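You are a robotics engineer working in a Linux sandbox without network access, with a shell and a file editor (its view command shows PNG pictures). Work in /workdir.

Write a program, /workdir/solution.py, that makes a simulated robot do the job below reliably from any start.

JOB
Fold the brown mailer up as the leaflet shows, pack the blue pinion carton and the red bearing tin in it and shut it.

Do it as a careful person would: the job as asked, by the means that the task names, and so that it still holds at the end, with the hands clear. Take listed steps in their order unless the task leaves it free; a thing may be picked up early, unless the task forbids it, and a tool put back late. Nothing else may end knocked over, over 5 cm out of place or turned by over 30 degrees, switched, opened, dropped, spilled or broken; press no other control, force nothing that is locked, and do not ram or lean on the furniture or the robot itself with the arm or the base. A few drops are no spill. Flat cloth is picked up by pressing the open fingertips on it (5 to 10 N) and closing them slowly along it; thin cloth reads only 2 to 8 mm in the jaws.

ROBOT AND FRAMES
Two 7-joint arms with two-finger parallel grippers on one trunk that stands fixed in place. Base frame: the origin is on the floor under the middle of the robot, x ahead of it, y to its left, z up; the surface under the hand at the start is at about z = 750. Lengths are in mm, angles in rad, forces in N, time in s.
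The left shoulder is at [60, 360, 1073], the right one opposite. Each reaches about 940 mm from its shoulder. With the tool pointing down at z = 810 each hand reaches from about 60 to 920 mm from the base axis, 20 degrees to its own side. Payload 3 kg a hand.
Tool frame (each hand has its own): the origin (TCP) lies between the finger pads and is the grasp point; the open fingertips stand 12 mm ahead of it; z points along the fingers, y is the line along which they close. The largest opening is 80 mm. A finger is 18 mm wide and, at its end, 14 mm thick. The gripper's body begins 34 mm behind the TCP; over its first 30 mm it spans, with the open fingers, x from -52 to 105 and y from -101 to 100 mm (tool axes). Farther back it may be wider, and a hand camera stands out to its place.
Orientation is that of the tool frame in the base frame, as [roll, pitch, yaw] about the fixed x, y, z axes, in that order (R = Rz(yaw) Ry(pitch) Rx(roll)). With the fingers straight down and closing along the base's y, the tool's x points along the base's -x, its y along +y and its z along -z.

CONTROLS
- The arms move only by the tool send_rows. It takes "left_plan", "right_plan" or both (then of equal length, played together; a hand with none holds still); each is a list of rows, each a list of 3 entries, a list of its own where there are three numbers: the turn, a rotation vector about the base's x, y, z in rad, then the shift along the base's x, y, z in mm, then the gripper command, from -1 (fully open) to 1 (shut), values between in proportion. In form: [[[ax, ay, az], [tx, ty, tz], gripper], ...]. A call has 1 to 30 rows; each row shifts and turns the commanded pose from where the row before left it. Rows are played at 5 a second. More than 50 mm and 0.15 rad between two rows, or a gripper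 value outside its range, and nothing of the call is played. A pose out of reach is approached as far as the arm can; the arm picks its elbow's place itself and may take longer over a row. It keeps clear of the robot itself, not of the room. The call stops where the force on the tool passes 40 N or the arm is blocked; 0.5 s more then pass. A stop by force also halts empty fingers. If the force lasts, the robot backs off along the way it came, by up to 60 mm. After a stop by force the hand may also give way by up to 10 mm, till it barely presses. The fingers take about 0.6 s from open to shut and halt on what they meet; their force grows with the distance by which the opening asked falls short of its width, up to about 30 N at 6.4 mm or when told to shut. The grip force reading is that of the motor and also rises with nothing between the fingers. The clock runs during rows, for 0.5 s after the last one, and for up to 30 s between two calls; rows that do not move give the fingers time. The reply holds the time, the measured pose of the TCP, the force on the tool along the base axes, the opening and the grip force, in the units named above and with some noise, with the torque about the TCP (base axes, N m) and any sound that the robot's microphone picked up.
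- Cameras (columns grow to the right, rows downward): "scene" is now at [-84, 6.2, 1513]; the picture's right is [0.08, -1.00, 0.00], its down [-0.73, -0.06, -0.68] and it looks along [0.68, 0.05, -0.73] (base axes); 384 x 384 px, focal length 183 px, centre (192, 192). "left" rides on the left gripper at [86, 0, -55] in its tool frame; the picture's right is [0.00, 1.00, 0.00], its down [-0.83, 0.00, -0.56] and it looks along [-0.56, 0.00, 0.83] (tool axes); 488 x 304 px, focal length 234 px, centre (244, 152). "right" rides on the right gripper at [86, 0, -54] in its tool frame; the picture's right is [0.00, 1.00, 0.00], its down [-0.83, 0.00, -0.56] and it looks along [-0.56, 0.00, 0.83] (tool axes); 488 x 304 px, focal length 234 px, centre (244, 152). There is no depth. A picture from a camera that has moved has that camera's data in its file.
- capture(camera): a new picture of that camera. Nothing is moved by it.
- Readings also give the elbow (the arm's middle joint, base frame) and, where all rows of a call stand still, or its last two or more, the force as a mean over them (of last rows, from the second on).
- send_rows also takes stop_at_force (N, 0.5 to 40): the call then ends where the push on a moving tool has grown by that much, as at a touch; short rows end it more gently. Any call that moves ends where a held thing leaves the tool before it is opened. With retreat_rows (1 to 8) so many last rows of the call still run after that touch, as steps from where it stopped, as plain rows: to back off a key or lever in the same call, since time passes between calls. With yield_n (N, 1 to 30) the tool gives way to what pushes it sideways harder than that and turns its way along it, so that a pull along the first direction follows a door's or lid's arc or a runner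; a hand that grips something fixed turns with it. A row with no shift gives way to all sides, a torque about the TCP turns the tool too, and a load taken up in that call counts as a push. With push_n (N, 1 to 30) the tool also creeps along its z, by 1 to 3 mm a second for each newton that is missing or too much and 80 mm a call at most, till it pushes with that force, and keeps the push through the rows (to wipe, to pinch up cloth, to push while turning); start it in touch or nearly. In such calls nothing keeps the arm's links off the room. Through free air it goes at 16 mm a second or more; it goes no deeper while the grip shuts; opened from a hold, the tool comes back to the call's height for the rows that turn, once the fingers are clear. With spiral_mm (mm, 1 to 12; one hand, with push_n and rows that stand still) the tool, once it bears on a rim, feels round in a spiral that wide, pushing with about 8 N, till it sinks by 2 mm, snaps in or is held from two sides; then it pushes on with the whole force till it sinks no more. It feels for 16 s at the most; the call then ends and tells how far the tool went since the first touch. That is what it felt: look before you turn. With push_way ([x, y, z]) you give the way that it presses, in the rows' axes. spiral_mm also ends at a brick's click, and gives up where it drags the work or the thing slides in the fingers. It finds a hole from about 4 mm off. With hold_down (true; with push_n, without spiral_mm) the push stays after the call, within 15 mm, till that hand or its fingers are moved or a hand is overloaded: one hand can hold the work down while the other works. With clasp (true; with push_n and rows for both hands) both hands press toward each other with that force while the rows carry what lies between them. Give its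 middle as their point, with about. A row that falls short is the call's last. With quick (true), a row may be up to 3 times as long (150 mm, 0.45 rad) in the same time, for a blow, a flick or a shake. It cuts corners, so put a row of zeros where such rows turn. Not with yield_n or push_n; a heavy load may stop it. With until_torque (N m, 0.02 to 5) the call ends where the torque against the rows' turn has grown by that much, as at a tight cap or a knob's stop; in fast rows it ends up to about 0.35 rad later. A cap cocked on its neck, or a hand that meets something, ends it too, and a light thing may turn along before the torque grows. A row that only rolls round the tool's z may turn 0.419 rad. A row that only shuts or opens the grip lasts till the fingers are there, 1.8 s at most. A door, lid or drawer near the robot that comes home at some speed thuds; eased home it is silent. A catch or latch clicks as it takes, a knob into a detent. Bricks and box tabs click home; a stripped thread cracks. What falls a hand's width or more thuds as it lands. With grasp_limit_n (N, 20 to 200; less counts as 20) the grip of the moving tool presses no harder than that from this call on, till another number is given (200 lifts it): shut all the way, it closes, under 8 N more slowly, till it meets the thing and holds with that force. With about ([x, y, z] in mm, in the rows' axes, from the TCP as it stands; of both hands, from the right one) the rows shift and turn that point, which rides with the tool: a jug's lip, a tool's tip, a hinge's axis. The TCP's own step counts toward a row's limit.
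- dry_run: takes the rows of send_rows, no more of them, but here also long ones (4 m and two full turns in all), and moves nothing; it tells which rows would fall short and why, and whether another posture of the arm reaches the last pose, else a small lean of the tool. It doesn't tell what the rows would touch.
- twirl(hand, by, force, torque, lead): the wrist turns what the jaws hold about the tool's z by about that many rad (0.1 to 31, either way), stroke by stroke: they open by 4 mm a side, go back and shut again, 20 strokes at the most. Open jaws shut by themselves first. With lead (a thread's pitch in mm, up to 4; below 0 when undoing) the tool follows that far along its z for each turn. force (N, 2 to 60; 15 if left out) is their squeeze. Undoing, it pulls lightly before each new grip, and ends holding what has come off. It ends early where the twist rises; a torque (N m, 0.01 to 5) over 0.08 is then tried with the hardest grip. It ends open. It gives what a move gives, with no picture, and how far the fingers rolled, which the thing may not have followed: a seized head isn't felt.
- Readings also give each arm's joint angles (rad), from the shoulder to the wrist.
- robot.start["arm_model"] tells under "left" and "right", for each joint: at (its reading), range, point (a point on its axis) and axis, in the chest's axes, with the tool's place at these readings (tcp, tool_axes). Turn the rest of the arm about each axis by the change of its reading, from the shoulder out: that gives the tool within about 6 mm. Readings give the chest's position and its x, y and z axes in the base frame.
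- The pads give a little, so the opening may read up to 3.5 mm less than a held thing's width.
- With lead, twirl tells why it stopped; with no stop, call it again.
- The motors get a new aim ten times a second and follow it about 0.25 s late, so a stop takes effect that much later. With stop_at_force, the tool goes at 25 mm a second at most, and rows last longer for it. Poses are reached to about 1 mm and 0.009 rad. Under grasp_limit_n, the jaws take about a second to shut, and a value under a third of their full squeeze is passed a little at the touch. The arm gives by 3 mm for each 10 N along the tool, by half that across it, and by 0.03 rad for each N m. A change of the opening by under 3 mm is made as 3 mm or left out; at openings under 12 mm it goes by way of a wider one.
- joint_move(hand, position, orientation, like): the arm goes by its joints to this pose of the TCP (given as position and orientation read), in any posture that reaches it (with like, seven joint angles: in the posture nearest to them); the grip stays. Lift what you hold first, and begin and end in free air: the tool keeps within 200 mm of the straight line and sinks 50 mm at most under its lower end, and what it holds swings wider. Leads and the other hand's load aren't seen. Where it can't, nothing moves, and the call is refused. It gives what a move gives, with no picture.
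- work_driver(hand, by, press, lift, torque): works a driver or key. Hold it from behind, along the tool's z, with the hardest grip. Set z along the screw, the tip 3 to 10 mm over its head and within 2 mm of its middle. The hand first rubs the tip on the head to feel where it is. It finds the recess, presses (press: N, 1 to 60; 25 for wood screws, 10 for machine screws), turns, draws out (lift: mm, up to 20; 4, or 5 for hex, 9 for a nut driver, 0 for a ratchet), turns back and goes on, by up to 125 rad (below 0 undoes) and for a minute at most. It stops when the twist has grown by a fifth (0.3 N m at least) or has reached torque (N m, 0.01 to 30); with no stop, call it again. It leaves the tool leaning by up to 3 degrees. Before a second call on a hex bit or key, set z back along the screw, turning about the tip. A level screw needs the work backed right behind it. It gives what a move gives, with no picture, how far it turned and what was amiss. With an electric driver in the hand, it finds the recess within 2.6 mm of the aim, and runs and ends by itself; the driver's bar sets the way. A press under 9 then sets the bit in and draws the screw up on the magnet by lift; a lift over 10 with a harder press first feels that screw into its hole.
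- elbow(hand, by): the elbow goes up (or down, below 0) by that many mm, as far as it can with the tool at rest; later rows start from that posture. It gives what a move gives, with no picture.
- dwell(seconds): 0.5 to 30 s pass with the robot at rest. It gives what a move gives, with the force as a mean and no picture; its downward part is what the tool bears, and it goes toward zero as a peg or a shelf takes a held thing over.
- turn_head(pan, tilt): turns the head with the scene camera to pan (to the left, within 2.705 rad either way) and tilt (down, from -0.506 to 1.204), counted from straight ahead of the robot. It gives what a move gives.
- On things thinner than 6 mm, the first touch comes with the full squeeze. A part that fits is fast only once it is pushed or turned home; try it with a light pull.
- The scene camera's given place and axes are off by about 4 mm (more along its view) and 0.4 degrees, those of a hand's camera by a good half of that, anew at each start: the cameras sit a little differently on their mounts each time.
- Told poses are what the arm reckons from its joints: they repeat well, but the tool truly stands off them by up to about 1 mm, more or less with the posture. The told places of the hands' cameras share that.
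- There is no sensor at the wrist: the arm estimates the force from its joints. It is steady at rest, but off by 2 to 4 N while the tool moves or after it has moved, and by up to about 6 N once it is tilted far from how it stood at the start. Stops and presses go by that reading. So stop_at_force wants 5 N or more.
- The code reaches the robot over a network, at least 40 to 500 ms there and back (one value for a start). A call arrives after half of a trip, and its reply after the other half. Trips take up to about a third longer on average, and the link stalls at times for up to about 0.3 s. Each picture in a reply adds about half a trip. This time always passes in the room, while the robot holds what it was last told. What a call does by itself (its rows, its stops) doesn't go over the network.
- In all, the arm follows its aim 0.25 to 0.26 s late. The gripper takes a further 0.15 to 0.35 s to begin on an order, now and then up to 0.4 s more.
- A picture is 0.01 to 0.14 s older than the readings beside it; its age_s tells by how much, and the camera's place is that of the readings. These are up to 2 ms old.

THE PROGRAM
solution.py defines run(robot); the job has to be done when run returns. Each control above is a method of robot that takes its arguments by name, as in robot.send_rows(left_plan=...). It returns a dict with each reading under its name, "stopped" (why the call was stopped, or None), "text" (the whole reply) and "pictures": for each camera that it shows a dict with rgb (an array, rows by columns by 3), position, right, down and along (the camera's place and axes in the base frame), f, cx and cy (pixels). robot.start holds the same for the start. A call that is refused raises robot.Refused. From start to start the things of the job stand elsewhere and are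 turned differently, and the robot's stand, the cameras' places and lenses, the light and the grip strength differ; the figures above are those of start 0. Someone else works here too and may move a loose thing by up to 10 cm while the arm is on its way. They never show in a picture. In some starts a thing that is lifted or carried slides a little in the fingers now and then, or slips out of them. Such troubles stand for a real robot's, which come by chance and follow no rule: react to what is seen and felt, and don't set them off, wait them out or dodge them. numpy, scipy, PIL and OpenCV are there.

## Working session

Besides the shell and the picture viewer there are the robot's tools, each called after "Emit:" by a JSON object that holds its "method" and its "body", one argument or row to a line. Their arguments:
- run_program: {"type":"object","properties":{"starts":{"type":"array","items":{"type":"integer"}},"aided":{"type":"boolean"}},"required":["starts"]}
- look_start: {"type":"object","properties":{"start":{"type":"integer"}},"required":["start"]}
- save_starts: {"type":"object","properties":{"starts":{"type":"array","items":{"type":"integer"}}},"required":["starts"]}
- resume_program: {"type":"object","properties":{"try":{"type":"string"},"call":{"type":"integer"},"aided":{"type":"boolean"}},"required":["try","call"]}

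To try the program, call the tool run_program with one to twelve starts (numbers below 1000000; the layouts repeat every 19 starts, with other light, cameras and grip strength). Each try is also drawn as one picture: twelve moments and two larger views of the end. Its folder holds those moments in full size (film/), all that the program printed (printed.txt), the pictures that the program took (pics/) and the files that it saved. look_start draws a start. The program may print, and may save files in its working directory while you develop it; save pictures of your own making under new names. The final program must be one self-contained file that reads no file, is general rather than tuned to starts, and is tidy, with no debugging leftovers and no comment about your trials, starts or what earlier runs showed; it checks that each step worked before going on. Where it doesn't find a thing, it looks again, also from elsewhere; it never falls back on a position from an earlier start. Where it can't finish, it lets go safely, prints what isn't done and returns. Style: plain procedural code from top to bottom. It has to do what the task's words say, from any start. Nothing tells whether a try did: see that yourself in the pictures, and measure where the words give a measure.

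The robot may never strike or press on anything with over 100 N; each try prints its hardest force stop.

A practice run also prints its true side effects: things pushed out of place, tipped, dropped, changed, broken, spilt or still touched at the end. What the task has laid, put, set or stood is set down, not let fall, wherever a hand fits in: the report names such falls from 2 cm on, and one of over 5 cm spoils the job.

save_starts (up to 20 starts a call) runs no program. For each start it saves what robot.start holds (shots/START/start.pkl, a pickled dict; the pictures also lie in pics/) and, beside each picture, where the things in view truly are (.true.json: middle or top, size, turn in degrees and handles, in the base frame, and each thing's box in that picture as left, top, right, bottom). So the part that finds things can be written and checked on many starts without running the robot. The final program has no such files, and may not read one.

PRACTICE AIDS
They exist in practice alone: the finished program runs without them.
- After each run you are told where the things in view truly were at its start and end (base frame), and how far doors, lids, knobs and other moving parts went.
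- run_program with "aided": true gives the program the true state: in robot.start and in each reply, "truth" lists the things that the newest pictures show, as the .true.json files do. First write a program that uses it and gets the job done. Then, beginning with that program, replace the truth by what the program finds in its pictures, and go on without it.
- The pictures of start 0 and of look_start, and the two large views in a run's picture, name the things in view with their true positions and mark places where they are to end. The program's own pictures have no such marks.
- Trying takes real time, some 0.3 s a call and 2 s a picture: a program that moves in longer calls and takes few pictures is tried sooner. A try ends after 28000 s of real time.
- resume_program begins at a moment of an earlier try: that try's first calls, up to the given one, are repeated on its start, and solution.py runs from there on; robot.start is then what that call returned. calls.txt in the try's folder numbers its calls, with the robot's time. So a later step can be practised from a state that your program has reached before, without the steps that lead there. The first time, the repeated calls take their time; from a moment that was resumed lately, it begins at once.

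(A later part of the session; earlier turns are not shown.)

Emit:
{"method": "run_program", "body": {
  "starts": [0,3,7,12,13,15,8,6],
  "aided": true
}}

```text
start 0: the program ran to its end; ended at 795 s after 454 calls; force stops 2, the hardest at 40 N; side effects: none; picture: runs/045_start0/film.png
truly, at the start (base frame, mm): brown mailer middle [379.0, -49.0, 751.0], turned -110.0 degrees; blue pinion carton middle [514.0, 220.0, 759.0], turned 17.0 degrees; brown mailer inside top [383.0, -50.0, 753.0], turned -110.0 degrees; red bearing tin middle [555.0, -276.0, 758.0], turned -87.0 degrees; yellow club t-shirt middle [511.0, 412.0, 802.0], its own corners (two of the hem, then the upper outer ends) [[631.0, 433.0, 805.0], [628.0, 368.0, 800.0], [541.0, 341.0, 801.0], [545.0, 484.0, 803.0]], the middle of its top edge [636.0, 412.0, 799.0], 27% lying open; desk lamp middle [846.0, -425.0, 978.0], turned -78.0 degrees; folded yellow club t-shirt middle [531.0, 419.0, 781.0], turned -89.0 degrees; brown mailer right lid wing middle [499.0, -193.0, 751.0], turned to 0.0 degrees (shut 90.0, open 0.0); brown mailer left inner wall middle [441.0, 121.0, 751.0], turned to -0.0 degrees (shut 90.0, open 0.0); parts scale middle [665.0, -550.0, 759.0], turned -90.0 degrees; folded yellow club t-shirt middle [529.0, 411.0, 760.0], turned -91.0 degrees; brown mailer tuck flap middle [604.0, -130.0, 751.0], turned to -0.0 degrees (shut 90.0, open 0.0); brown mailer left lid wing middle [564.0, -16.0, 751.0], turned to 0.0 degrees (shut 90.0, open 0.0); brown mailer left back ear middle [490.0, 20.0, 751.0], turned to 0.0 degrees (shut 90.0, open 0.0); mailer leaflet middle [945.0, 105.0, 883.0], turned -91.0 degrees; parts scale tare button middle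 [579.0, -605.0, 769.0], slid to -0.0 (shut 0.0, open 2.0)
truly, at the end (base frame, mm): brown mailer right wall top middle [458.0, -151.0, 813.0], turned to 89.8 degrees (shut 90.0, open 0.0); brown mailer left wall top middle [431.0, 7.0, 812.0], turned to 90.7 degrees (shut 90.0, open 0.0); brown mailer left lid wing middle [433.0, 0.0, 788.0], turned to 89.0 degrees (shut 90.0, open 0.0); brown mailer right lid wing middle [458.0, -143.0, 788.0], turned to 89.0 degrees (shut 90.0, open 0.0); brown mailer left outer wall middle [430.0, 11.0, 782.0], turned to 89.5 degrees (shut 90.0, open 0.0); brown mailer right outer wall middle [459.0, -154.0, 782.0], turned to 89.5 degrees (shut 90.0, open 0.0); brown mailer right inner wall middle [458.0, -147.0, 783.0], turned to 89.5 degrees (shut 90.0, open 0.0); brown mailer left inner wall middle [431.0, 4.0, 783.0], turned to 88.6 degrees (shut 90.0, open 0.0); brown mailer lid middle [445.0, -72.0, 810.0], turned to 91.5 degrees (shut 90.0, open 0.0); brown mailer back wall middle [495.0, -63.0, 782.0], turned to 91.1 degrees (shut 90.0, open 0.0); brown mailer front wall middle [393.0, -81.0, 782.0], turned to 89.3 degrees (shut 90.0, open 0.0); instruction sheet middle [385.0, -450.0, 750.0], its own corners [[273.0, -387.0, 750.0], [288.0, -535.0, 750.0], [497.0, -513.0, 750.0], [482.0, -366.0, 750.0]], 100% lying open; yellow club t-shirt middle [511.0, 412.0, 802.0], its own corners (two of the hem, then the upper outer ends) [[631.0, 433.0, 805.0], [628.0, 368.0, 800.0], [541.0, 341.0, 801.0], [545.0, 484.0, 803.0]], the middle of its top edge [636.0, 412.0, 799.0], 27% lying open; folded yellow club t-shirt middle [529.0, 411.0, 760.0], turned -91.0 degrees; parts scale middle [665.0, -550.0, 759.0], turned -90.0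 degrees
truly, parts that move: brown mailer right lid wing turns from 90 (shut) to 0 (open) degrees: 0 at the start, -4.9 to 154 on the way, 89 at the end; brown mailer left inner wall turns from 90 (shut) to 0 (open) degrees: -0 at the start, -0 to 154.6 on the way, 88.6 at the end; brown mailer tuck flap turns from 90 (shut) to 0 (open) degrees: -0 at the start, -6.2 to 115.1 on the way, 88.1 at the end; brown mailer left lid wing turns from 90 (shut) to 0 (open) degrees: 0 at the start, -1.1 to 157.2 on the way, 89 at the end; brown mailer left back ear turns from 90 (shut) to 0 (open) degrees: 0 at the start, 0 to 157.9 on the way, 89.5 at the end; parts scale tare button slides from 0 (shut) to 2 (open) mm: -0 at the start, -0 to -0 on the way, -0 at the end; brown mailer right back ear turns from 90 (shut) to 0 (open) degrees: 0 at the start, -0.1 to 156.2 on the way, 89.5 at the end; brown mailer right inner wall turns from 90 (shut) to 0 (open) degrees: -0 at the start, -0 to 154.2 on the way, 89.5 at the end
The mailer is folded, packed and shut.

start 3: the program ran to its end; ended at 517 s after 250 calls; force stops 9, the hardest at 55 N; side effects: spares mailer left inner is still touched; picture: runs/045_start3/film.png
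truly, at the start (base frame, mm): brown mailer middle [437.0, 77.0, 751.0], turned -95.0 degrees; blue pinion carton middle [540.0, 242.0, 759.0], turned 0.0 degrees; brown mailer inside top [440.0, 77.0, 753.0], turned -95.0 degrees; red bearing tin middle [576.0, -269.0, 758.0], turned -84.0 degrees; yellow club t-shirt middle [511.0, 412.0, 802.0], its own corners (two of the hem, then the upper outer ends) [[631.0, 433.0, 805.0], [628.0, 368.0, 800.0], [541.0, 341.0, 801.0], [545.0, 484.0, 803.0]], the middle of its top edge [636.0, 412.0, 799.0], 27% lying open; desk lamp middle [846.0, -425.0, 978.0], turned -78.0 degrees; brown mailer right lid wing middle [590.0, -31.0, 751.0], turned to 0.0 degrees (shut 90.0, open 0.0); folded yellow club t-shirt middle [529.0, 411.0, 760.0], turned -91.0 degrees; brown mailer right back ear middle [508.0, -32.0, 751.0], turned to 0.0 degrees (shut 90.0, open 0.0); brown mailer left inner wall middle [453.0, 257.0, 751.0], turned to -0.0 degrees (shut 90.0, open 0.0); brown mailer left back ear middle [526.0, 172.0, 751.0], turned to 0.0 degrees (shut 90.0, open 0.0); brown mailer left lid wing middle [607.0, 157.0, 751.0], turned to 0.0 degrees (shut 90.0, open 0.0); brown mailer right inner wall middle [421.0, -103.0, 751.0], turned to -0.0 degrees (shut 90.0, open 0.0); brown mailer left outer wall middle [447.0, 191.0, 751.0], turned to -0.0 degrees (shut 90.0, open 0.0); brown mailer tuck flap middle [675.0, 56.0, 751.0], turned to -0.0 degrees (shut 90.0, open 0.0); brown mailer lid middle [598.0, 63.0, 751.0], turned to -0.0 degrees (shut 90.0, open 0.0)
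truly, at the end (base frame, mm): brown mailer middle [486.0, 256.0, 947.0], turned -117.0 degrees; blue pinion carton middle [547.0, 239.0, 759.0], turned 0.0 degrees; brown mailer inside top [490.0, 254.0, 947.0], turned -117.0 degrees; red bearing tin middle [576.0, -269.0, 758.0], turned -84.0 degrees; brown mailer left outer wall middle [493.0, 268.0, 1060.0], turned to 1.4 degrees (shut 90.0, open 0.0); brown mailer left front ear middle [449.0, 229.0, 1034.0], turned to 86.4 degrees (shut 90.0, open 0.0); brown mailer left back ear middle [537.0, 229.0, 1028.0], turned to 89.8 degrees (shut 90.0, open 0.0); brown mailer front wall middle [424.0, 227.0, 954.0], turned to 66.9 degrees (shut 90.0, open 0.0); brown mailer back wall middle [553.0, 229.0, 946.0], turned to 61.4 degrees (shut 90.0, open 0.0); brown mailer left lid wing middle [622.0, 202.0, 1040.0], turned to -1.1 degrees (shut 90.0, open 0.0); brown mailer lid middle [616.0, 191.0, 947.0], turned to -46.4 degrees (shut 90.0, open 0.0); brown mailer right front ear middle [438.0, 210.0, 866.0], turned to 68.4 degrees (shut 90.0, open 0.0); brown mailer right back ear middle [528.0, 211.0, 869.0], turned to 89.0 degrees (shut 90.0, open 0.0); brown mailer right outer wall middle [480.0, 232.0, 837.0], turned to 20.8 degrees (shut 90.0, open 0.0); brown mailer right wall top middle [478.0, 216.0, 807.0], turned to 1.6 degrees (shut 90.0, open 0.0); brown mailer right lid wing middle [611.0, 181.0, 853.0], turned to -1.0 degrees (shut 90.0, open 0.0)
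truly, parts that move: brown mailer right lid wing turns from 90 (shut) to 0 (open) degrees: 0 at the start, -1.2 to 0.1 on the way, -1 at the end; brown mailer right back ear turns from 90 (shut) to 0 (open) degrees: 0 at the start, 0 to 156.1 on the way, 89 at the end; brown mailer left inner wall turns from 90 (shut) to 0 (open) degrees: -0 at the start, -0 to 52.4 on the way, 24.1 at the end; brown mailer left back ear turns from 90 (shut) to 0 (open) degrees: 0 at the start, 0 to 157.6 on the way, 89.8 at the end; brown mailer left lid wing turns from 90 (shut) to 0 (open) degrees: 0 at the start, -1.3 to 0.2 on the way, -1.1 at the end; brown mailer right inner wall turns from 90 (shut) to 0 (open) degrees: -0 at the start, -0 to 3.3 on the way, 2.9 at the end; brown mailer left outer wall turns from 90 (shut) to 0 (open) degrees: -0 at the start, -11.8 to 78 on the way, 1.4 at the end; brown mailer tuck flap turns from 90 (shut) to 0 (open) degrees: -0 at the start, -6.2 to 97.8 on the way, 21.2 at the end
Trouble: the left hand cannot get to where it has to work.
Trouble: the mailer cannot be made out in the pictures.
Trouble: the mailer cannot be made out in the pictures.
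Not done: rolling the left side wall, rolling the right side wall, packing the pinion carton, packing the bearing tin, folding the lid's flaps, shutting the lid.

start 7: the program ran to its end; ended at 920 s after 471 calls; force stops 1, the hardest at 40 N; side effects: none; picture: runs/045_start7/film.png
truly, at the start (base frame, mm): brown mailer middle [375.0, 25.0, 751.0], turned -73.0 degrees; blue pinion carton middle [540.0, 234.0, 759.0], turned -2.0 degrees; brown mailer inside top [378.0, 26.0, 753.0], turned -73.0 degrees; red bearing tin middle [524.0, -238.0, 758.0], turned -92.0 degrees; yellow club t-shirt middle [511.0, 412.0, 802.0], its own corners (two of the hem, then the upper outer ends) [[631.0, 433.0, 805.0], [628.0, 368.0, 800.0], [541.0, 341.0, 801.0], [545.0, 484.0, 803.0]], the middle of its top edge [636.0, 412.0, 799.0], 27% lying open; folded yellow club t-shirt middle [529.0, 411.0, 760.0], turned -91.0 degrees; brown mailer left lid wing middle [503.0, 162.0, 751.0], turned to 0.0 degrees (shut 90.0, open 0.0); brown mailer left back ear middle [422.0, 146.0, 751.0], turned to 0.0 degrees (shut 90.0, open 0.0); brown mailer left inner wall middle [323.0, 198.0, 751.0], turned to -0.0 degrees (shut 90.0, open 0.0); brown mailer right inner wall middle [426.0, -148.0, 751.0], turned to -0.0 degrees (shut 90.0, open 0.0); brown mailer left outer wall middle [342.0, 134.0, 751.0], turned to -0.0 degrees (shut 90.0, open 0.0); brown mailer lid middle [530.0, 72.0, 751.0], turned to -0.0 degrees (shut 90.0, open 0.0); brown mailer tuck flap middle [604.0, 94.0, 751.0], turned to -0.0 degrees (shut 90.0, open 0.0); brown mailer right back ear middle [481.0, -50.0, 751.0], turned to 0.0 degrees (shut 90.0, open 0.0); brown mailer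 back wall middle [453.0, 49.0, 751.0], turned to -0.0 degrees (shut 90.0, open 0.0); brown mailer right lid wing middle [557.0, -19.0, 751.0], turned to 0.0 degrees (shut 90.0, open 0.0)
truly, at the end (base frame, mm): brown mailer right wall top middle [439.0, -115.0, 812.0], turned to 91.8 degrees (shut 90.0, open 0.0); brown mailer left wall top middle [449.0, 45.0, 813.0], turned to 85.2 degrees (shut 90.0, open 0.0); brown mailer right lid wing middle [441.0, -106.0, 788.0], turned to 91.7 degrees (shut 90.0, open 0.0); brown mailer right outer wall middle [439.0, -118.0, 782.0], turned to 89.6 degrees (shut 90.0, open 0.0); brown mailer left lid wing middle [450.0, 37.0, 788.0], turned to 89.0 degrees (shut 90.0, open 0.0); brown mailer left outer wall middle [449.0, 48.0, 782.0], turned to 89.6 degrees (shut 90.0, open 0.0); brown mailer right inner wall middle [439.0, -111.0, 783.0], turned to 87.5 degrees (shut 90.0, open 0.0); brown mailer left inner wall middle [448.0, 41.0, 783.0], turned to 94.1 degrees (shut 90.0, open 0.0); brown mailer lid middle [444.0, -35.0, 810.0], turned to 91.4 degrees (shut 90.0, open 0.0); brown mailer back wall middle [495.0, -38.0, 782.0], turned to 91.2 degrees (shut 90.0, open 0.0); brown mailer front wall middle [392.0, -32.0, 782.0], turned to 89.2 degrees (shut 90.0, open 0.0); yellow club t-shirt middle [511.0, 412.0, 802.0], its own corners (two of the hem, then the upper outer ends) [[631.0, 433.0, 805.0], [628.0, 368.0, 800.0], [541.0, 341.0, 801.0], [545.0, 484.0, 803.0]], the middle of its top edge [636.0, 412.0, 799.0], 27% lying open; instruction sheet middle [385.0, -450.0, 750.0], its own corners [[273.0, -387.0, 750.0], [288.0, -535.0, 750.0], [497.0, -513.0, 750.0], [482.0, -366.0, 750.0]], 100% lying open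; folded yellow club t-shirt middle [529.0, 411.0, 760.0], turned -91.0 degrees; mailer leaflet middle [893.0, 122.0, 883.0], turned -102.0 degrees; parts scale middle [665.0, -550.0, 759.0], turned -90.0 degrees
truly, parts that move: brown mailer left lid wing turns from 90 (shut) to 0 (open) degrees: 0 at the start, -1 to 157.5 on the way, 89 at the end; brown mailer left back ear turns from 90 (shut) to 0 (open) degrees: 0 at the start, 0 to 157.6 on the way, 89.5 at the end; brown mailer left inner wall turns from 90 (shut) to 0 (open) degrees: -0 at the start, -0 to 154.7 on the way, 94.1 at the end; brown mailer right inner wall turns from 90 (shut) to 0 (open) degrees: -0 at the start, -0 to 154.3 on the way, 87.5 at the end; brown mailer left outer wall turns from 90 (shut) to 0 (open) degrees: -0 at the start, -0 to 90.5 on the way, 89.6 at the end; brown mailer lid turns from 90 (shut) to 0 (open) degrees: -0 at the start, -84.7 to 91.5 on the way, 91.4 at the end; brown mailer tuck flap turns from 90 (shut) to 0 (open) degrees: -0 at the start, -5.9 to 120.3 on the way, 88.1 at the end; brown mailer right back ear turns from 90 (shut) to 0 (open) degrees: 0 at the start, -0.1 to 155.6 on the way, 89.5 at the end
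The mailer is folded, packed and shut.

start 12: the program ran to its end; ended at 990 s after 542 calls; force stops 2, the hardest at 40 N; side effects: none; picture: runs/045_start12/film.png
truly, at the start (base frame, mm): brown mailer middle [439.0, -45.0, 751.0], turned -79.0 degrees; blue pinion carton middle [525.0, 243.0, 759.0], turned -1.0 degrees; brown mailer inside top [443.0, -44.0, 753.0], turned -79.0 degrees; red bearing tin middle [568.0, -238.0, 758.0], turned -78.0 degrees; brown mailer right inner wall middle [473.0, -222.0, 751.0], turned to -0.0 degrees (shut 90.0, open 0.0); brown mailer right wall top middle [467.0, -190.0, 751.0], turned to -0.0 degrees (shut 90.0, open 0.0); brown mailer right outer wall middle [461.0, -157.0, 751.0], turned to -0.0 degrees (shut 90.0, open 0.0); brown mailer right back ear middle [538.0, -130.0, 751.0], turned to 0.0 degrees (shut 90.0, open 0.0); brown mailer left lid wing middle [580.0, 79.0, 751.0], turned to 0.0 degrees (shut 90.0, open 0.0); brown mailer right lid wing middle [616.0, -106.0, 751.0], turned to 0.0 degrees (shut 90.0, open 0.0); brown mailer right front ear middle [379.0, -161.0, 751.0], turned to -0.0 degrees (shut 90.0, open 0.0); yellow club t-shirt middle [511.0, 412.0, 802.0], its own corners (two of the hem, then the upper outer ends) [[631.0, 433.0, 805.0], [628.0, 368.0, 800.0], [541.0, 341.0, 801.0], [545.0, 484.0, 803.0]], the middle of its top edge [636.0, 412.0, 799.0], 27% lying open; brown mailer left back ear middle [498.0, 71.0, 751.0], turned to 0.0 degrees (shut 90.0, open 0.0); brown mailer back wall middle [520.0, -29.0, 751.0], turned to -0.0 degrees (shut 90.0, open 0.0); folded yellow club t-shirt middle [531.0, 419.0, 781.0], turned -89.0 degrees; mailer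 leaflet middle [870.0, 95.0, 883.0], turned -91.0 degrees
truly, at the end (base frame, mm): brown mailer right wall top middle [471.0, -108.0, 812.0], turned to 90.7 degrees (shut 90.0, open 0.0); brown mailer left wall top middle [462.0, 53.0, 813.0], turned to 90.1 degrees (shut 90.0, open 0.0); brown mailer right lid wing middle [472.0, -100.0, 788.0], turned to 89.1 degrees (shut 90.0, open 0.0); brown mailer right outer wall middle [471.0, -111.0, 782.0], turned to 89.5 degrees (shut 90.0, open 0.0); brown mailer left lid wing middle [464.0, 45.0, 788.0], turned to 89.5 degrees (shut 90.0, open 0.0); brown mailer left outer wall middle [462.0, 56.0, 782.0], turned to 89.5 degrees (shut 90.0, open 0.0); brown mailer right inner wall middle [471.0, -104.0, 783.0], turned to 88.6 degrees (shut 90.0, open 0.0); brown mailer left inner wall middle [463.0, 49.0, 783.0], turned to 89.2 degrees (shut 90.0, open 0.0); brown mailer lid middle [467.0, -28.0, 810.0], turned to 91.5 degrees (shut 90.0, open 0.0); brown mailer back wall middle [517.0, -25.0, 782.0], turned to 91.1 degrees (shut 90.0, open 0.0); brown mailer front wall middle [415.0, -30.0, 782.0], turned to 89.2 degrees (shut 90.0, open 0.0); yellow club t-shirt middle [511.0, 412.0, 802.0], its own corners (two of the hem, then the upper outer ends) [[631.0, 433.0, 805.0], [628.0, 368.0, 800.0], [541.0, 341.0, 801.0], [545.0, 484.0, 803.0]], the middle of its top edge [636.0, 412.0, 799.0], 27% lying open; folded yellow club t-shirt middle [529.0, 411.0, 760.0], turned -91.0 degrees; instruction sheet middle [385.0, -450.0, 750.0], its own corners [[273.0, -387.0, 750.0], [288.0, -535.0, 750.0], [497.0, -513.0, 750.0], [482.0, -366.0, 750.0]], 100% lying open; mailer leaflet middle [874.0, 95.0, 883.0], turned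 -90.0 degrees; parts scale middle [665.0, -550.0, 759.0], turned -90.0 degrees
truly, parts that move: brown mailer right inner wall turns from 90 (shut) to 0 (open) degrees: -0 at the start, -0 to 154.2 on the way, 88.6 at the end; brown mailer right wall top turns from 90 (shut) to 0 (open) degrees: -0 at the start, -0 to 94 on the way, 90.7 at the end; brown mailer right outer wall turns from 90 (shut) to 0 (open) degrees: -0 at the start, -0.1 to 90.5 on the way, 89.5 at the end; brown mailer right back ear turns from 90 (shut) to 0 (open) degrees: 0 at the start, 0 to 155.4 on the way, 89.5 at the end; brown mailer left lid wing turns from 90 (shut) to 0 (open) degrees: 0 at the start, -1.4 to 157 on the way, 89.5 at the end; brown mailer right lid wing turns from 90 (shut) to 0 (open) degrees: 0 at the start, -4.4 to 156.2 on the way, 89.1 at the end; brown mailer right front ear turns from 90 (shut) to 0 (open) degrees: -0 at the start, -0 to 152.7 on the way, 89.4 at the end; brown mailer left back ear turns from 90 (shut) to 0 (open) degrees: 0 at the start, 0 to 157.3 on the way, 89.5 at the end
Trouble: the tuck would not come up off the table.
The mailer is folded, packed and shut.

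start 13: the program ran to its end; ended at 862 s after 450 calls; force stops 1, the hardest at 40 N; side effects: none; picture: runs/045_start13/film.png
truly, at the start (base frame, mm): brown mailer middle [474.0, -69.0, 751.0], turned -83.0 degrees; blue pinion carton middle [568.0, 216.0, 759.0], turned -15.0 degrees; brown mailer inside top [478.0, -68.0, 753.0], turned -83.0 degrees; red bearing tin middle [614.0, -249.0, 758.0], turned -67.0 degrees; brown mailer right inner wall middle [497.0, -248.0, 751.0], turned to -0.0 degrees (shut 90.0, open 0.0); brown mailer right wall top middle [492.0, -216.0, 751.0], turned to -0.0 degrees (shut 90.0, open 0.0); brown mailer left inner wall middle [451.0, 110.0, 751.0], turned to -0.0 degrees (shut 90.0, open 0.0); brown mailer right outer wall middle [488.0, -182.0, 751.0], turned to -0.0 degrees (shut 90.0, open 0.0); brown mailer left wall top middle [455.0, 78.0, 751.0], turned to -0.0 degrees (shut 90.0, open 0.0); brown mailer right back ear middle [567.0, -160.0, 751.0], turned to 0.0 degrees (shut 90.0, open 0.0); yellow club t-shirt middle [561.0, 412.0, 802.0], its own corners (two of the hem, then the upper outer ends) [[681.0, 433.0, 805.0], [678.0, 368.0, 800.0], [591.0, 341.0, 801.0], [595.0, 484.0, 803.0]], the middle of its top edge [686.0, 412.0, 799.0], 27% lying open; brown mailer left outer wall middle [459.0, 44.0, 751.0], turned to -0.0 degrees (shut 90.0, open 0.0); brown mailer left back ear middle [541.0, 43.0, 751.0], turned to 0.0 degrees (shut 90.0, open 0.0); brown mailer right front ear middle [407.0, -181.0, 751.0], turned to -0.0 degrees (shut 90.0, open 0.0); instruction sheet middle [435.0, -450.0, 750.0], its own corners [[323.0, -387.0, 750.0], [338.0, -535.0, 750.0], [547.0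, -513.0, 750.0], [532.0, -366.0, 750.0]], 100% lying open; brown mailer right lid wing middle [647.0, -142.0, 751.0], turned to 0.0 degrees (shut 90.0, open 0.0)
truly, at the end (base frame, mm): brown mailer right wall top middle [461.0, -133.0, 813.0], turned to 87.1 degrees (shut 90.0, open 0.0); brown mailer left wall top middle [459.0, 27.0, 813.0], turned to 89.3 degrees (shut 90.0, open 0.0); brown mailer right lid wing middle [463.0, -125.0, 788.0], turned to 90.7 degrees (shut 90.0, open 0.0); brown mailer right outer wall middle [461.0, -136.0, 782.0], turned to 89.5 degrees (shut 90.0, open 0.0); brown mailer left outer wall middle [459.0, 31.0, 782.0], turned to 89.5 degrees (shut 90.0, open 0.0); brown mailer left lid wing middle [461.0, 19.0, 788.0], turned to 90.5 degrees (shut 90.0, open 0.0); brown mailer right inner wall middle [461.0, -129.0, 783.0], turned to 92.2 degrees (shut 90.0, open 0.0); brown mailer left inner wall middle [460.0, 24.0, 783.0], turned to 90.0 degrees (shut 90.0, open 0.0); brown mailer lid middle [461.0, -53.0, 810.0], turned to 91.5 degrees (shut 90.0, open 0.0); brown mailer back wall middle [511.0, -52.0, 782.0], turned to 91.1 degrees (shut 90.0, open 0.0); brown mailer front wall middle [409.0, -53.0, 782.0], turned to 89.2 degrees (shut 90.0, open 0.0); instruction sheet middle [435.0, -450.0, 750.0], its own corners [[323.0, -387.0, 750.0], [338.0, -535.0, 750.0], [547.0, -513.0, 750.0], [532.0, -366.0, 750.0]], 100% lying open; yellow club t-shirt middle [561.0, 412.0, 802.0], its own corners (two of the hem, then the upper outer ends) [[681.0, 433.0, 805.0], [678.0, 368.0, 800.0], [591.0, 341.0, 801.0], [595.0, 484.0, 803.0]], the middle of its top edge [686.0, 412.0, 799.0], 27% lying open; folded yellow club t-shirt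 middle [579.0, 411.0, 760.0], turned -91.0 degrees
truly, parts that move: brown mailer right inner wall turns from 90 (shut) to 0 (open) degrees: -0 at the start, -0 to 154.3 on the way, 92.2 at the end; brown mailer right wall top turns from 90 (shut) to 0 (open) degrees: -0 at the start, -0.2 to 89.8 on the way, 87.1 at the end; brown mailer left inner wall turns from 90 (shut) to 0 (open) degrees: -0 at the start, -0 to 154.7 on the way, 90 at the end; brown mailer right outer wall turns from 90 (shut) to 0 (open) degrees: -0 at the start, -0 to 90.5 on the way, 89.5 at the end; brown mailer left wall top turns from 90 (shut) to 0 (open) degrees: -0 at the start, -0 to 93.2 on the way, 89.3 at the end; brown mailer right back ear turns from 90 (shut) to 0 (open) degrees: 0 at the start, 0 to 156.3 on the way, 89.5 at the end; brown mailer left outer wall turns from 90 (shut) to 0 (open) degrees: -0 at the start, -0.1 to 90.5 on the way, 89.5 at the end; brown mailer left back ear turns from 90 (shut) to 0 (open) degrees: 0 at the start, 0 to 158.7 on the way, 89.5 at the end
The mailer is folded, packed and shut.

start 15: the program ran to its end; ended at 839 s after 480 calls; force stops 2, the hardest at 40 N; side effects: none; picture: runs/045_start15/film.png
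truly, at the start (base frame, mm): brown mailer middle [512.0, 77.0, 751.0], turned -108.0 degrees; blue pinion carton middle [643.0, 332.0, 759.0], turned 18.0 degrees; brown mailer inside top [516.0, 76.0, 753.0], turned -108.0 degrees; red bearing tin middle [667.0, -140.0, 758.0], turned -75.0 degrees; yellow club t-shirt middle [611.0, 512.0, 802.0], its own corners (two of the hem, then the upper outer ends) [[731.0, 533.0, 805.0], [728.0, 468.0, 800.0], [641.0, 442.0, 801.0], [645.0, 584.0, 803.0]], the middle of its top edge [736.0, 512.0, 799.0], 27% lying open; folded yellow club t-shirt middle [629.0, 511.0, 760.0], turned -91.0 degrees; brown mailer right lid wing middle [639.0, -62.0, 751.0], turned to 0.0 degrees (shut 90.0, open 0.0); brown mailer left inner wall middle [567.0, 249.0, 751.0], turned to -0.0 degrees (shut 90.0, open 0.0); brown mailer right back ear middle [558.0, -45.0, 751.0], turned to 0.0 degrees (shut 90.0, open 0.0); brown mailer left wall top middle [557.0, 218.0, 751.0], turned to -0.0 degrees (shut 90.0, open 0.0); brown mailer right inner wall middle [457.0, -96.0, 751.0], turned to -0.0 degrees (shut 90.0, open 0.0); brown mailer right outer wall middle [478.0, -32.0, 751.0], turned to -0.0 degrees (shut 90.0, open 0.0); brown mailer left outer wall middle [547.0, 185.0, 751.0], turned to -0.0 degrees (shut 90.0, open 0.0); brown mailer left front ear middle [466.0, 199.0, 751.0], turned to -0.0 degrees (shut 90.0, open 0.0); brown mailer lid middle [667.0, 28.0, 751.0], turned to -0.0 degrees (shut 90.0, open 0.0); instruction sheet middle [485.0, -350.0, 750.0], its own corners [[373.0, -287.0, 750.0], [388.0, -435.0, 750.0], [597.0, -413.0, 750.0], [582.0, -265.0, 750.0]], 100% lying open
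truly, at the end (base frame, mm): brown mailer right wall top middle [491.0, -30.0, 812.0], turned to 91.3 degrees (shut 90.0, open 0.0); brown mailer left wall top middle [482.0, 130.0, 812.0], turned to 90.7 degrees (shut 90.0, open 0.0); brown mailer right outer wall middle [491.0, -33.0, 782.0], turned to 89.5 degrees (shut 90.0, open 0.0); brown mailer right lid wing middle [492.0, -20.0, 788.0], turned to 94.2 degrees (shut 90.0, open 0.0); brown mailer left lid wing middle [483.0, 122.0, 788.0], turned to 89.0 degrees (shut 90.0, open 0.0); brown mailer right inner wall middle [491.0, -26.0, 783.0], turned to 88.0 degrees (shut 90.0, open 0.0); brown mailer left outer wall middle [481.0, 133.0, 782.0], turned to 89.5 degrees (shut 90.0, open 0.0); brown mailer left inner wall middle [482.0, 126.0, 783.0], turned to 88.6 degrees (shut 90.0, open 0.0); brown mailer lid middle [487.0, 50.0, 810.0], turned to 91.5 degrees (shut 90.0, open 0.0); brown mailer back wall middle [537.0, 53.0, 782.0], turned to 91.1 degrees (shut 90.0, open 0.0); brown mailer front wall middle [434.0, 47.0, 782.0], turned to 89.3 degrees (shut 90.0, open 0.0); instruction sheet middle [485.0, -350.0, 750.0], its own corners [[373.0, -287.0, 750.0], [388.0, -435.0, 750.0], [597.0, -413.0, 750.0], [582.0, -265.0, 750.0]], 100% lying open; yellow club t-shirt middle [611.0, 512.0, 802.0], its own corners (two of the hem, then the upper outer ends) [[731.0, 533.0, 805.0], [728.0, 468.0, 800.0], [641.0, 442.0, 801.0], [645.0, 584.0, 803.0]], the middle of its top edge [736.0, 512.0, 799.0], 27% lying open; folded yellow club t-shirt middle [629.0, 511.0, 760.0], turned -91.0 degrees
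truly, parts that move: brown mailer right lid wing turns from 90 (shut) to 0 (open) degrees: 0 at the start, -3.2 to 166.1 on the way, 94.2 at the end; brown mailer left inner wall turns from 90 (shut) to 0 (open) degrees: -0 at the start, -0 to 154.7 on the way, 88.6 at the end; brown mailer right back ear turns from 90 (shut) to 0 (open) degrees: 0 at the start, 0 to 155.1 on the way, 89.5 at the end; brown mailer left wall top turns from 90 (shut) to 0 (open) degrees: -0 at the start, -0 to 94.7 on the way, 90.7 at the end; brown mailer right inner wall turns from 90 (shut) to 0 (open) degrees: -0 at the start, -0.1 to 154.3 on the way, 88 at the end; brown mailer right outer wall turns from 90 (shut) to 0 (open) degrees: -0 at the start, -0 to 90.5 on the way, 89.5 at the end; brown mailer left outer wall turns from 90 (shut) to 0 (open) degrees: -0 at the start, -0.1 to 90.5 on the way, 89.5 at the end; brown mailer left front ear turns from 90 (shut) to 0 (open) degrees: -0 at the start, -0 to 151.5 on the way, 89.4 at the end
The mailer is folded, packed and shut.

start 8: the program ran to its end; ended at 963 s after 468 calls; force stops 9, the hardest at 41 N; side effects: none; picture: runs/045_start8/film.png
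truly, at the start (base frame, mm): brown mailer middle [544.0, 1.0, 751.0], turned -70.0 degrees; blue pinion carton middle [703.0, 262.0, 759.0], turned 29.0 degrees; brown mailer inside top [548.0, 2.0, 753.0], turned -70.0 degrees; red bearing tin middle [700.0, -222.0, 758.0], turned -89.0 degrees; brown mailer left inner wall middle [483.0, 171.0, 751.0], turned to -0.0 degrees (shut 90.0, open 0.0); brown mailer left wall top middle [494.0, 140.0, 751.0], turned to -0.0 degrees (shut 90.0, open 0.0); brown mailer left outer wall middle [506.0, 108.0, 751.0], turned to -0.0 degrees (shut 90.0, open 0.0); brown mailer right front ear middle [503.0, -123.0, 751.0], turned to -0.0 degrees (shut 90.0, open 0.0); brown mailer right wall top middle [594.0, -139.0, 751.0], turned to -0.0 degrees (shut 90.0, open 0.0); brown mailer right inner wall middle [605.0, -170.0, 751.0], turned to -0.0 degrees (shut 90.0, open 0.0); brown mailer left back ear middle [586.0, 124.0, 751.0], turned to 0.0 degrees (shut 90.0, open 0.0); brown mailer right outer wall middle [583.0, -107.0, 751.0], turned to -0.0 degrees (shut 90.0, open 0.0); brown mailer left front ear middle [434.0, 70.0, 751.0], turned to -0.0 degrees (shut 90.0, open 0.0); brown mailer left lid wing middle [666.0, 144.0, 751.0], turned to 0.0 degrees (shut 90.0, open 0.0); brown mailer right back ear middle [655.0, -69.0, 751.0], turned to 0.0 degrees (shut 90.0, open 0.0); brown mailer front wall middle [467.0, -27.0, 751.0], turned to 0.0 degrees (shut 90.0, open 0.0)
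truly, at the end (base frame, mm): brown mailer right wall top middle [492.0, -93.0, 812.0], turned to 94.5 degrees (shut 90.0, open 0.0); brown mailer left wall top middle [488.0, 67.0, 812.0], turned to 90.7 degrees (shut 90.0, open 0.0); brown mailer right outer wall middle [492.0, -97.0, 782.0], turned to 89.6 degrees (shut 90.0, open 0.0); brown mailer right lid wing middle [493.0, -85.0, 788.0], turned to 91.1 degrees (shut 90.0, open 0.0); brown mailer left lid wing middle [489.0, 59.0, 788.0], turned to 89.9 degrees (shut 90.0, open 0.0); brown mailer left outer wall middle [488.0, 70.0, 782.0], turned to 89.5 degrees (shut 90.0, open 0.0); brown mailer right inner wall middle [492.0, -90.0, 782.0], turned to 84.8 degrees (shut 90.0, open 0.0); brown mailer left inner wall middle [488.0, 63.0, 783.0], turned to 88.6 degrees (shut 90.0, open 0.0); brown mailer lid middle [490.0, -13.0, 810.0], turned to 91.5 degrees (shut 90.0, open 0.0); brown mailer back wall middle [541.0, -12.0, 782.0], turned to 91.1 degrees (shut 90.0, open 0.0); brown mailer front wall middle [438.0, -14.0, 782.0], turned to 89.3 degrees (shut 90.0, open 0.0); instruction sheet middle [535.0, -400.0, 750.0], its own corners [[423.0, -338.0, 750.0], [438.0, -485.0, 750.0], [647.0, -463.0, 750.0], [632.0, -316.0, 750.0]], 100% lying open; yellow club t-shirt middle [661.0, 462.0, 802.0], its own corners (two of the hem, then the upper outer ends) [[781.0, 483.0, 805.0], [778.0, 418.0, 800.0], [691.0, 391.0, 801.0], [695.0, 534.0, 803.0]], the middle of its top edge [786.0, 462.0, 799.0], 27% lying open; folded yellow club t-shirt middle [679.0, 461.0, 760.0], turned -91.0 degrees
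truly, parts that move: brown mailer left inner wall turns from 90 (shut) to 0 (open) degrees: -0 at the start, -0 to 154.7 on the way, 88.6 at the end; brown mailer left wall top turns from 90 (shut) to 0 (open) degrees: -0 at the start, -0 to 94.3 on the way, 90.7 at the end; brown mailer left outer wall turns from 90 (shut) to 0 (open) degrees: -0 at the start, -0.1 to 90.5 on the way, 89.5 at the end; brown mailer right front ear turns from 90 (shut) to 0 (open) degrees: -0 at the start, -0 to 152.9 on the way, 89.4 at the end; brown mailer right wall top turns from 90 (shut) to 0 (open) degrees: -0 at the start, -0.2 to 156 on the way, 94.5 at the end; brown mailer right inner wall turns from 90 (shut) to 0 (open) degrees: -0 at the start, -0.8 to 103.4 on the way, 84.8 at the end; brown mailer left back ear turns from 90 (shut) to 0 (open) degrees: 0 at the start, 0 to 157.2 on the way, 89.5 at the end; brown mailer right outer wall turns from 90 (shut) to 0 (open) degrees: -0 at the start, -0.7 to 90.4 on the way, 89.6 at the end
The mailer is folded, packed and shut.

start 6: the program ran to its end; ended at 841 s after 470 calls; force stops 3, the hardest at 40 N; side effects: none; picture: runs/045_start6/film.png
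truly, at the start (base frame, mm): brown mailer middle [526.0, -29.0, 751.0], turned -108.0 degrees; blue pinion carton middle [649.0, 218.0, 759.0], turned -16.0 degrees; brown mailer inside top [530.0, -30.0, 753.0], turned -108.0 degrees; red bearing tin middle [718.0, -246.0, 758.0], turned -92.0 degrees; brown mailer right inner wall middle [471.0, -201.0, 751.0], turned to -0.0 degrees (shut 90.0, open 0.0); brown mailer right wall top middle [481.0, -170.0, 751.0], turned to -0.0 degrees (shut 90.0, open 0.0); brown mailer right outer wall middle [492.0, -138.0, 751.0], turned to -0.0 degrees (shut 90.0, open 0.0); brown mailer right back ear middle [572.0, -151.0, 751.0], turned to 0.0 degrees (shut 90.0, open 0.0); brown mailer right front ear middle [418.0, -102.0, 751.0], turned to -0.0 degrees (shut 90.0, open 0.0); yellow club t-shirt middle [661.0, 412.0, 802.0], its own corners (two of the hem, then the upper outer ends) [[781.0, 433.0, 805.0], [778.0, 368.0, 800.0], [691.0, 341.0, 801.0], [695.0, 484.0, 803.0]], the middle of its top edge [786.0, 412.0, 799.0], 27% lying open; brown mailer right lid wing middle [652.0, -168.0, 751.0], turned to 0.0 degrees (shut 90.0, open 0.0); brown mailer back wall middle [604.0, -54.0, 751.0], turned to -0.0 degrees (shut 90.0, open 0.0); folded yellow club t-shirt middle [679.0, 411.0, 760.0], turned -91.0 degrees; brown mailer front wall middle [448.0, -4.0, 751.0], turned to 0.0 degrees (shut 90.0, open 0.0); brown mailer left inner wall middle [581.0, 143.0, 751.0], turned to -0.0 degrees (shut 90.0, open 0.0); brown mailer lid middle [681.0, -78.0, 751.0], turned to -0.0 degrees (shut 90.0, open 0.0)
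truly, at the end (base frame, mm): brown mailer right wall top middle [483.0, -136.0, 813.0], turned to 80.6 degrees (shut 90.0, open 0.0); brown mailer left wall top middle [492.0, 24.0, 813.0], turned to 90.0 degrees (shut 90.0, open 0.0); brown mailer right lid wing middle [485.0, -128.0, 788.0], turned to 89.3 degrees (shut 90.0, open 0.0); brown mailer right outer wall middle [483.0, -140.0, 782.0], turned to 89.6 degrees (shut 90.0, open 0.0); brown mailer right inner wall middle [483.0, -132.0, 784.0], turned to 98.6 degrees (shut 90.0, open 0.0); brown mailer left outer wall middle [493.0, 27.0, 782.0], turned to 89.5 degrees (shut 90.0, open 0.0); brown mailer left lid wing middle [493.0, 16.0, 788.0], turned to 89.2 degrees (shut 90.0, open 0.0); brown mailer left inner wall middle [492.0, 20.0, 783.0], turned to 89.4 degrees (shut 90.0, open 0.0); brown mailer lid middle [488.0, -56.0, 810.0], turned to 91.5 degrees (shut 90.0, open 0.0); brown mailer back wall middle [538.0, -59.0, 782.0], turned to 91.1 degrees (shut 90.0, open 0.0); brown mailer front wall middle [436.0, -53.0, 782.0], turned to 89.3 degrees (shut 90.0, open 0.0); instruction sheet middle [535.0, -450.0, 750.0], its own corners [[423.0, -388.0, 750.0], [438.0, -535.0, 750.0], [647.0, -513.0, 750.0], [632.0, -366.0, 750.0]], 100% lying open; yellow club t-shirt middle [661.0, 412.0, 802.0], its own corners (two of the hem, then the upper outer ends) [[781.0, 433.0, 805.0], [778.0, 368.0, 800.0], [691.0, 341.0, 801.0], [695.0, 484.0, 803.0]], the middle of its top edge [786.0, 412.0, 799.0], 27% lying open; folded yellow club t-shirt middle [679.0, 411.0, 760.0], turned -91.0 degrees
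truly, parts that move: brown mailer right inner wall turns from 90 (shut) to 0 (open) degrees: -0 at the start, -0 to 154.2 on the way, 98.6 at the end; brown mailer right wall top turns from 90 (shut) to 0 (open) degrees: -0 at the start, -0.2 to 84 on the way, 80.6 at the end; brown mailer right outer wall turns from 90 (shut) to 0 (open) degrees: -0 at the start, -0 to 90.5 on the way, 89.6 at the end; brown mailer right back ear turns from 90 (shut) to 0 (open) degrees: 0 at the start, 0 to 155.5 on the way, 89.5 at the end; brown mailer right front ear turns from 90 (shut) to 0 (open) degrees: -0 at the start, -0 to 152.6 on the way, 89.5 at the end; brown mailer right lid wing turns from 90 (shut) to 0 (open) degrees: 0 at the start, -4.8 to 157.1 on the way, 89.3 at the end; brown mailer back wall turns from 90 (shut) to 0 (open) degrees: -0 at the start, -0 to 131.8 on the way, 91.1 at the end; brown mailer front wall turns from 90 (shut) to 0 (open) degrees: 0 at the start, 0 to 128.7 on the way, 89.3 at the end
The mailer is folded, packed and shut.
```

```bash
cd /workdir; ls; ls src dev; wc -l src/*.py; cat src/a_head.py
```

```text
__pycache__
dev
m.png
m2.png
m3.png
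pics
rect.py
runs
shots
solution.py
src
start0
t1.py
t2.py
dev:
arm.py
e1.py
e10.py
e11.py
e12.py
e13.py
e14.py
e15.py
e16.py
e17.py
e18.py
e19.py
e2.py
e20.py
e3.py
e4.py
e5.py
e6.py
e7.py
e8.py
e9.py
geo.py
l.sh
l2.sh
lay.py
lib.py
mk.sh
mock.py
model.py
mont.py
poses.json
s1.py
s2.py
s3.py
sum.sh
vl.py

src:
a_head.py
b_move.py
c_see.py
cfg.sh
d_steps.py
hook.py
mk.sh
mock.py
mockall.sh
  167 src/a_head.py
  268 src/b_move.py
  273 src/c_see.py
  839 src/d_steps.py
  108 src/hook.py
   79 src/mock.py
 1734 total
"""Fold the brown mailer, pack the pinion carton and the bearing tin in it, and shut it.

Lengths are in mm and angles in degrees. Moves are planned in the mailer's frame: its origin is on
the table under the middle of the floor panel, u points to the lid, v to the left and z up.
A side is 1 (left) or -1 (right) and names both a half of the mailer and the hand that works there.
"""
import re
from types import SimpleNamespace

import cv2
import numpy as np
from scipy.spatial.transform import Rotation

TABLE = 750.0
ELBOW_OUT = 415.0
HAND = {1: "left", -1: "right"}
U, V, Z = np.eye(3)

# What the program knows: readings, commanded poses, camera corrections and the state of the things.
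now = SimpleNamespace(robot=None, reading={}, aim={}, trim={}, holding={}, mount={}, grey={},
                      mailer={}, spread={}, items={}, first_x=None)


class Stuck(Exception):
    """A step could not be finished."""


# ---------------------------------------------------------------- small geometry

def vec(*parts):
    return np.array(parts, float)


def unit(v):
    return v / np.linalg.norm(v, axis=-1, keepdims=True)


def cos(angle):
    return np.cos(np.radians(angle))


def sin(angle):
    return np.sin(np.radians(angle))


def turn(axis, angle):
    return cv2.Rodrigues(np.radians(angle) * np.asarray(axis, float))[0]


def way(angle, level=U):
    """The direction that rises by angle from a level one."""
    return cos(angle) * level + sin(angle) * Z


def between(a, b, count):
    """Equal steps from a (left out) to b."""
    return np.linspace(a, b, count + 1)[1:]


def axes(z, x):
    """Tool axes with the fingers along z and the camera's side as near to x as can be."""
    z = unit(z)
    x = unit(x - z * (x @ z))
    return np.stack([x, np.cross(z, x), z], axis=1)


def leaning(towards, angle, camera):
    """Fingers down, with the hand leaning by angle towards a level direction."""
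    return axes(-way(90 - angle, towards), camera)


UPRIGHT = axes(-Z, -U)


def frame(state):
    return turn(Z, state["yaw"]), vec(state["x"], state["y"], TABLE + state.get("z", 0))


def to_base(p, R=np.eye(3)):
    M, origin = frame(now.mailer)
    return M @ p + origin, M @ R


def to_mailer(p, R=np.eye(3)):
    M, origin = frame(now.mailer)
    return M.T @ (p - origin), M.T @ R


# ---------------------------------------------------------------- shapes of the things

def slab(outline, height=3.0, parent=None, hinge=(0, 0), out=U, skip=()):
    """A convex flat part with its bounding planes and points along its rims.

    It turns on its parent about the line through hinge, square to out. Rim points within a
    circle of skip (u, v, radius) are left out: notches and tabs there are not modelled.
    """
    corners = cv2.convexHull(np.float32(outline))[:, 0].astype(float)
    corners = np.c_[corners, np.zeros(len(corners))]
    planes, rims = [(*-Z, 0), (*Z, height)], []
    for a, b in zip(corners, np.roll(corners, -1, axis=0)):
        along = unit(b - a)
        normal = np.cross(along, Z)
        planes.append((*normal, normal @ a))
        count = max(1, round(np.linalg.norm(b - a) / 4))
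        for p in between(a, b, count) - (b - a) / count / 2:
            if all(np.hypot(p[0] - u, p[1] - v) > radius for u, v, radius in skip):
                rims += [(p, along, normal, -Z), (p + height * Z, along, normal, Z)]
    return SimpleNamespace(corners=np.vstack([corners, corners + height * Z]), planes=np.array(planes),
                           rims=np.array(rims), parent=parent, hinge=vec(*hinge, 1.5), axis=np.cross(out, Z))


def both_halves(half):
    return half + [(u, -v) for u, v in half]


def mailer_shape():
    """The panels of the flat blank; each panel's angle is its fold against its parent."""
    shape = {
        "floor": slab(both_halves([(-51.5, 83.2), (51.5, 83.2)])),
        "front": slab(both_halves([(-51.5, 80.3), (-112.4, 80.3)]), 3, "floor", (-51.5, 0), -U, [(-112, 0, 15)]),
        "back": slab(both_halves([(51.5, 80.3), (112.5, 80.3)]), 3, "floor", (51.5, 0), U),
        "lid": slab(both_halves([(112.5, 73), (212.1, 73)]), 3, "back", (112.5, 0), U),
        "tuck": slab(both_halves([(212.1, 68)] + [(245.6 + 22 * sin(a), 46 + 22 * cos(a))
                                                  for a in range(0, 91, 18)]), 3, "lid", (212.1, 0), U)}
    ear = [(55, 80), (55, 127.7), (94.8, 127.7), (110, 102), (110, 80)]
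    parts = [("front ear", "front", [(-u, v) for u, v in ear]),
             ("back ear", "back", ear),
             ("outer wall", "floor", [(-53.3, 83.2), (53.3, 83.2), (-53.3, 144.2), (53.3, 144.2)]),
             ("wall top", "{} outer wall", [(-49.5, 144.2), (49.5, 144.2), (-49.5, 151.1), (49.5, 151.1)]),
             ("inner wall", "{} wall top", [(-49.5, 151.1), (49.5, 151.1), (-46, 211), (46, 211)]),
             ("wing", "lid", [(114.3, 72), (117.6, 84), (125.8, 98.5), (139.4, 112.3), (157.5, 124.3), (187.8, 124.3),
                              (207, 72)])]
    for side, hand in HAND.items():
        for name, parent, outline in parts:
            outline = [(u, side * v) for u, v in outline]
            shape[f"{hand} {name}"] = slab(outline, 3, parent.format(hand), outline[0], side * V,
                                           [(0, side * 211, 12)])
    return shape


MAILER = mailer_shape()
CARTON = {"carton": slab(both_halves([(-37.5, 24), (37.5, 24)]), 18)}
TIN = {"tin": slab([(25 * cos(a), 25 * sin(a)) for a in range(0, 360, 15)], 7)}


def placed(shape, state):
    """Axes and origin in the base frame of each part of a thing."""
    poses = {}
    for name, part in shape.items():
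        if part.parent is None:
            poses[name] = frame(state)
        else:
            R, t = poses[part.parent]
            fold = turn(part.axis, state[name])
            poses[name] = R @ fold, R @ (part.hinge - fold @ part.hinge) + t
    return list(poses.values())


def block(xs, ys, zs):
    return np.array([(x, y, z) for x in xs for y in ys for z in zs], float)


def hand_blocks(gap):
    """Corners of convex blocks that enclose a hand, in tool axes."""
    finger = np.vstack([block((-10, 10), (-1, 16), (13,)), block((-12, 12), (-1, 28), (-24, -36))]) + gap / 2 * V
    return [finger, finger * (1, -1, 1), block((-24, 24), (-104, 104), (-33, -100)),
            block((20, 112), (-17, 17), (-42, -95)), block((-50, 62), (-62, 62), (-100, -270))]
```

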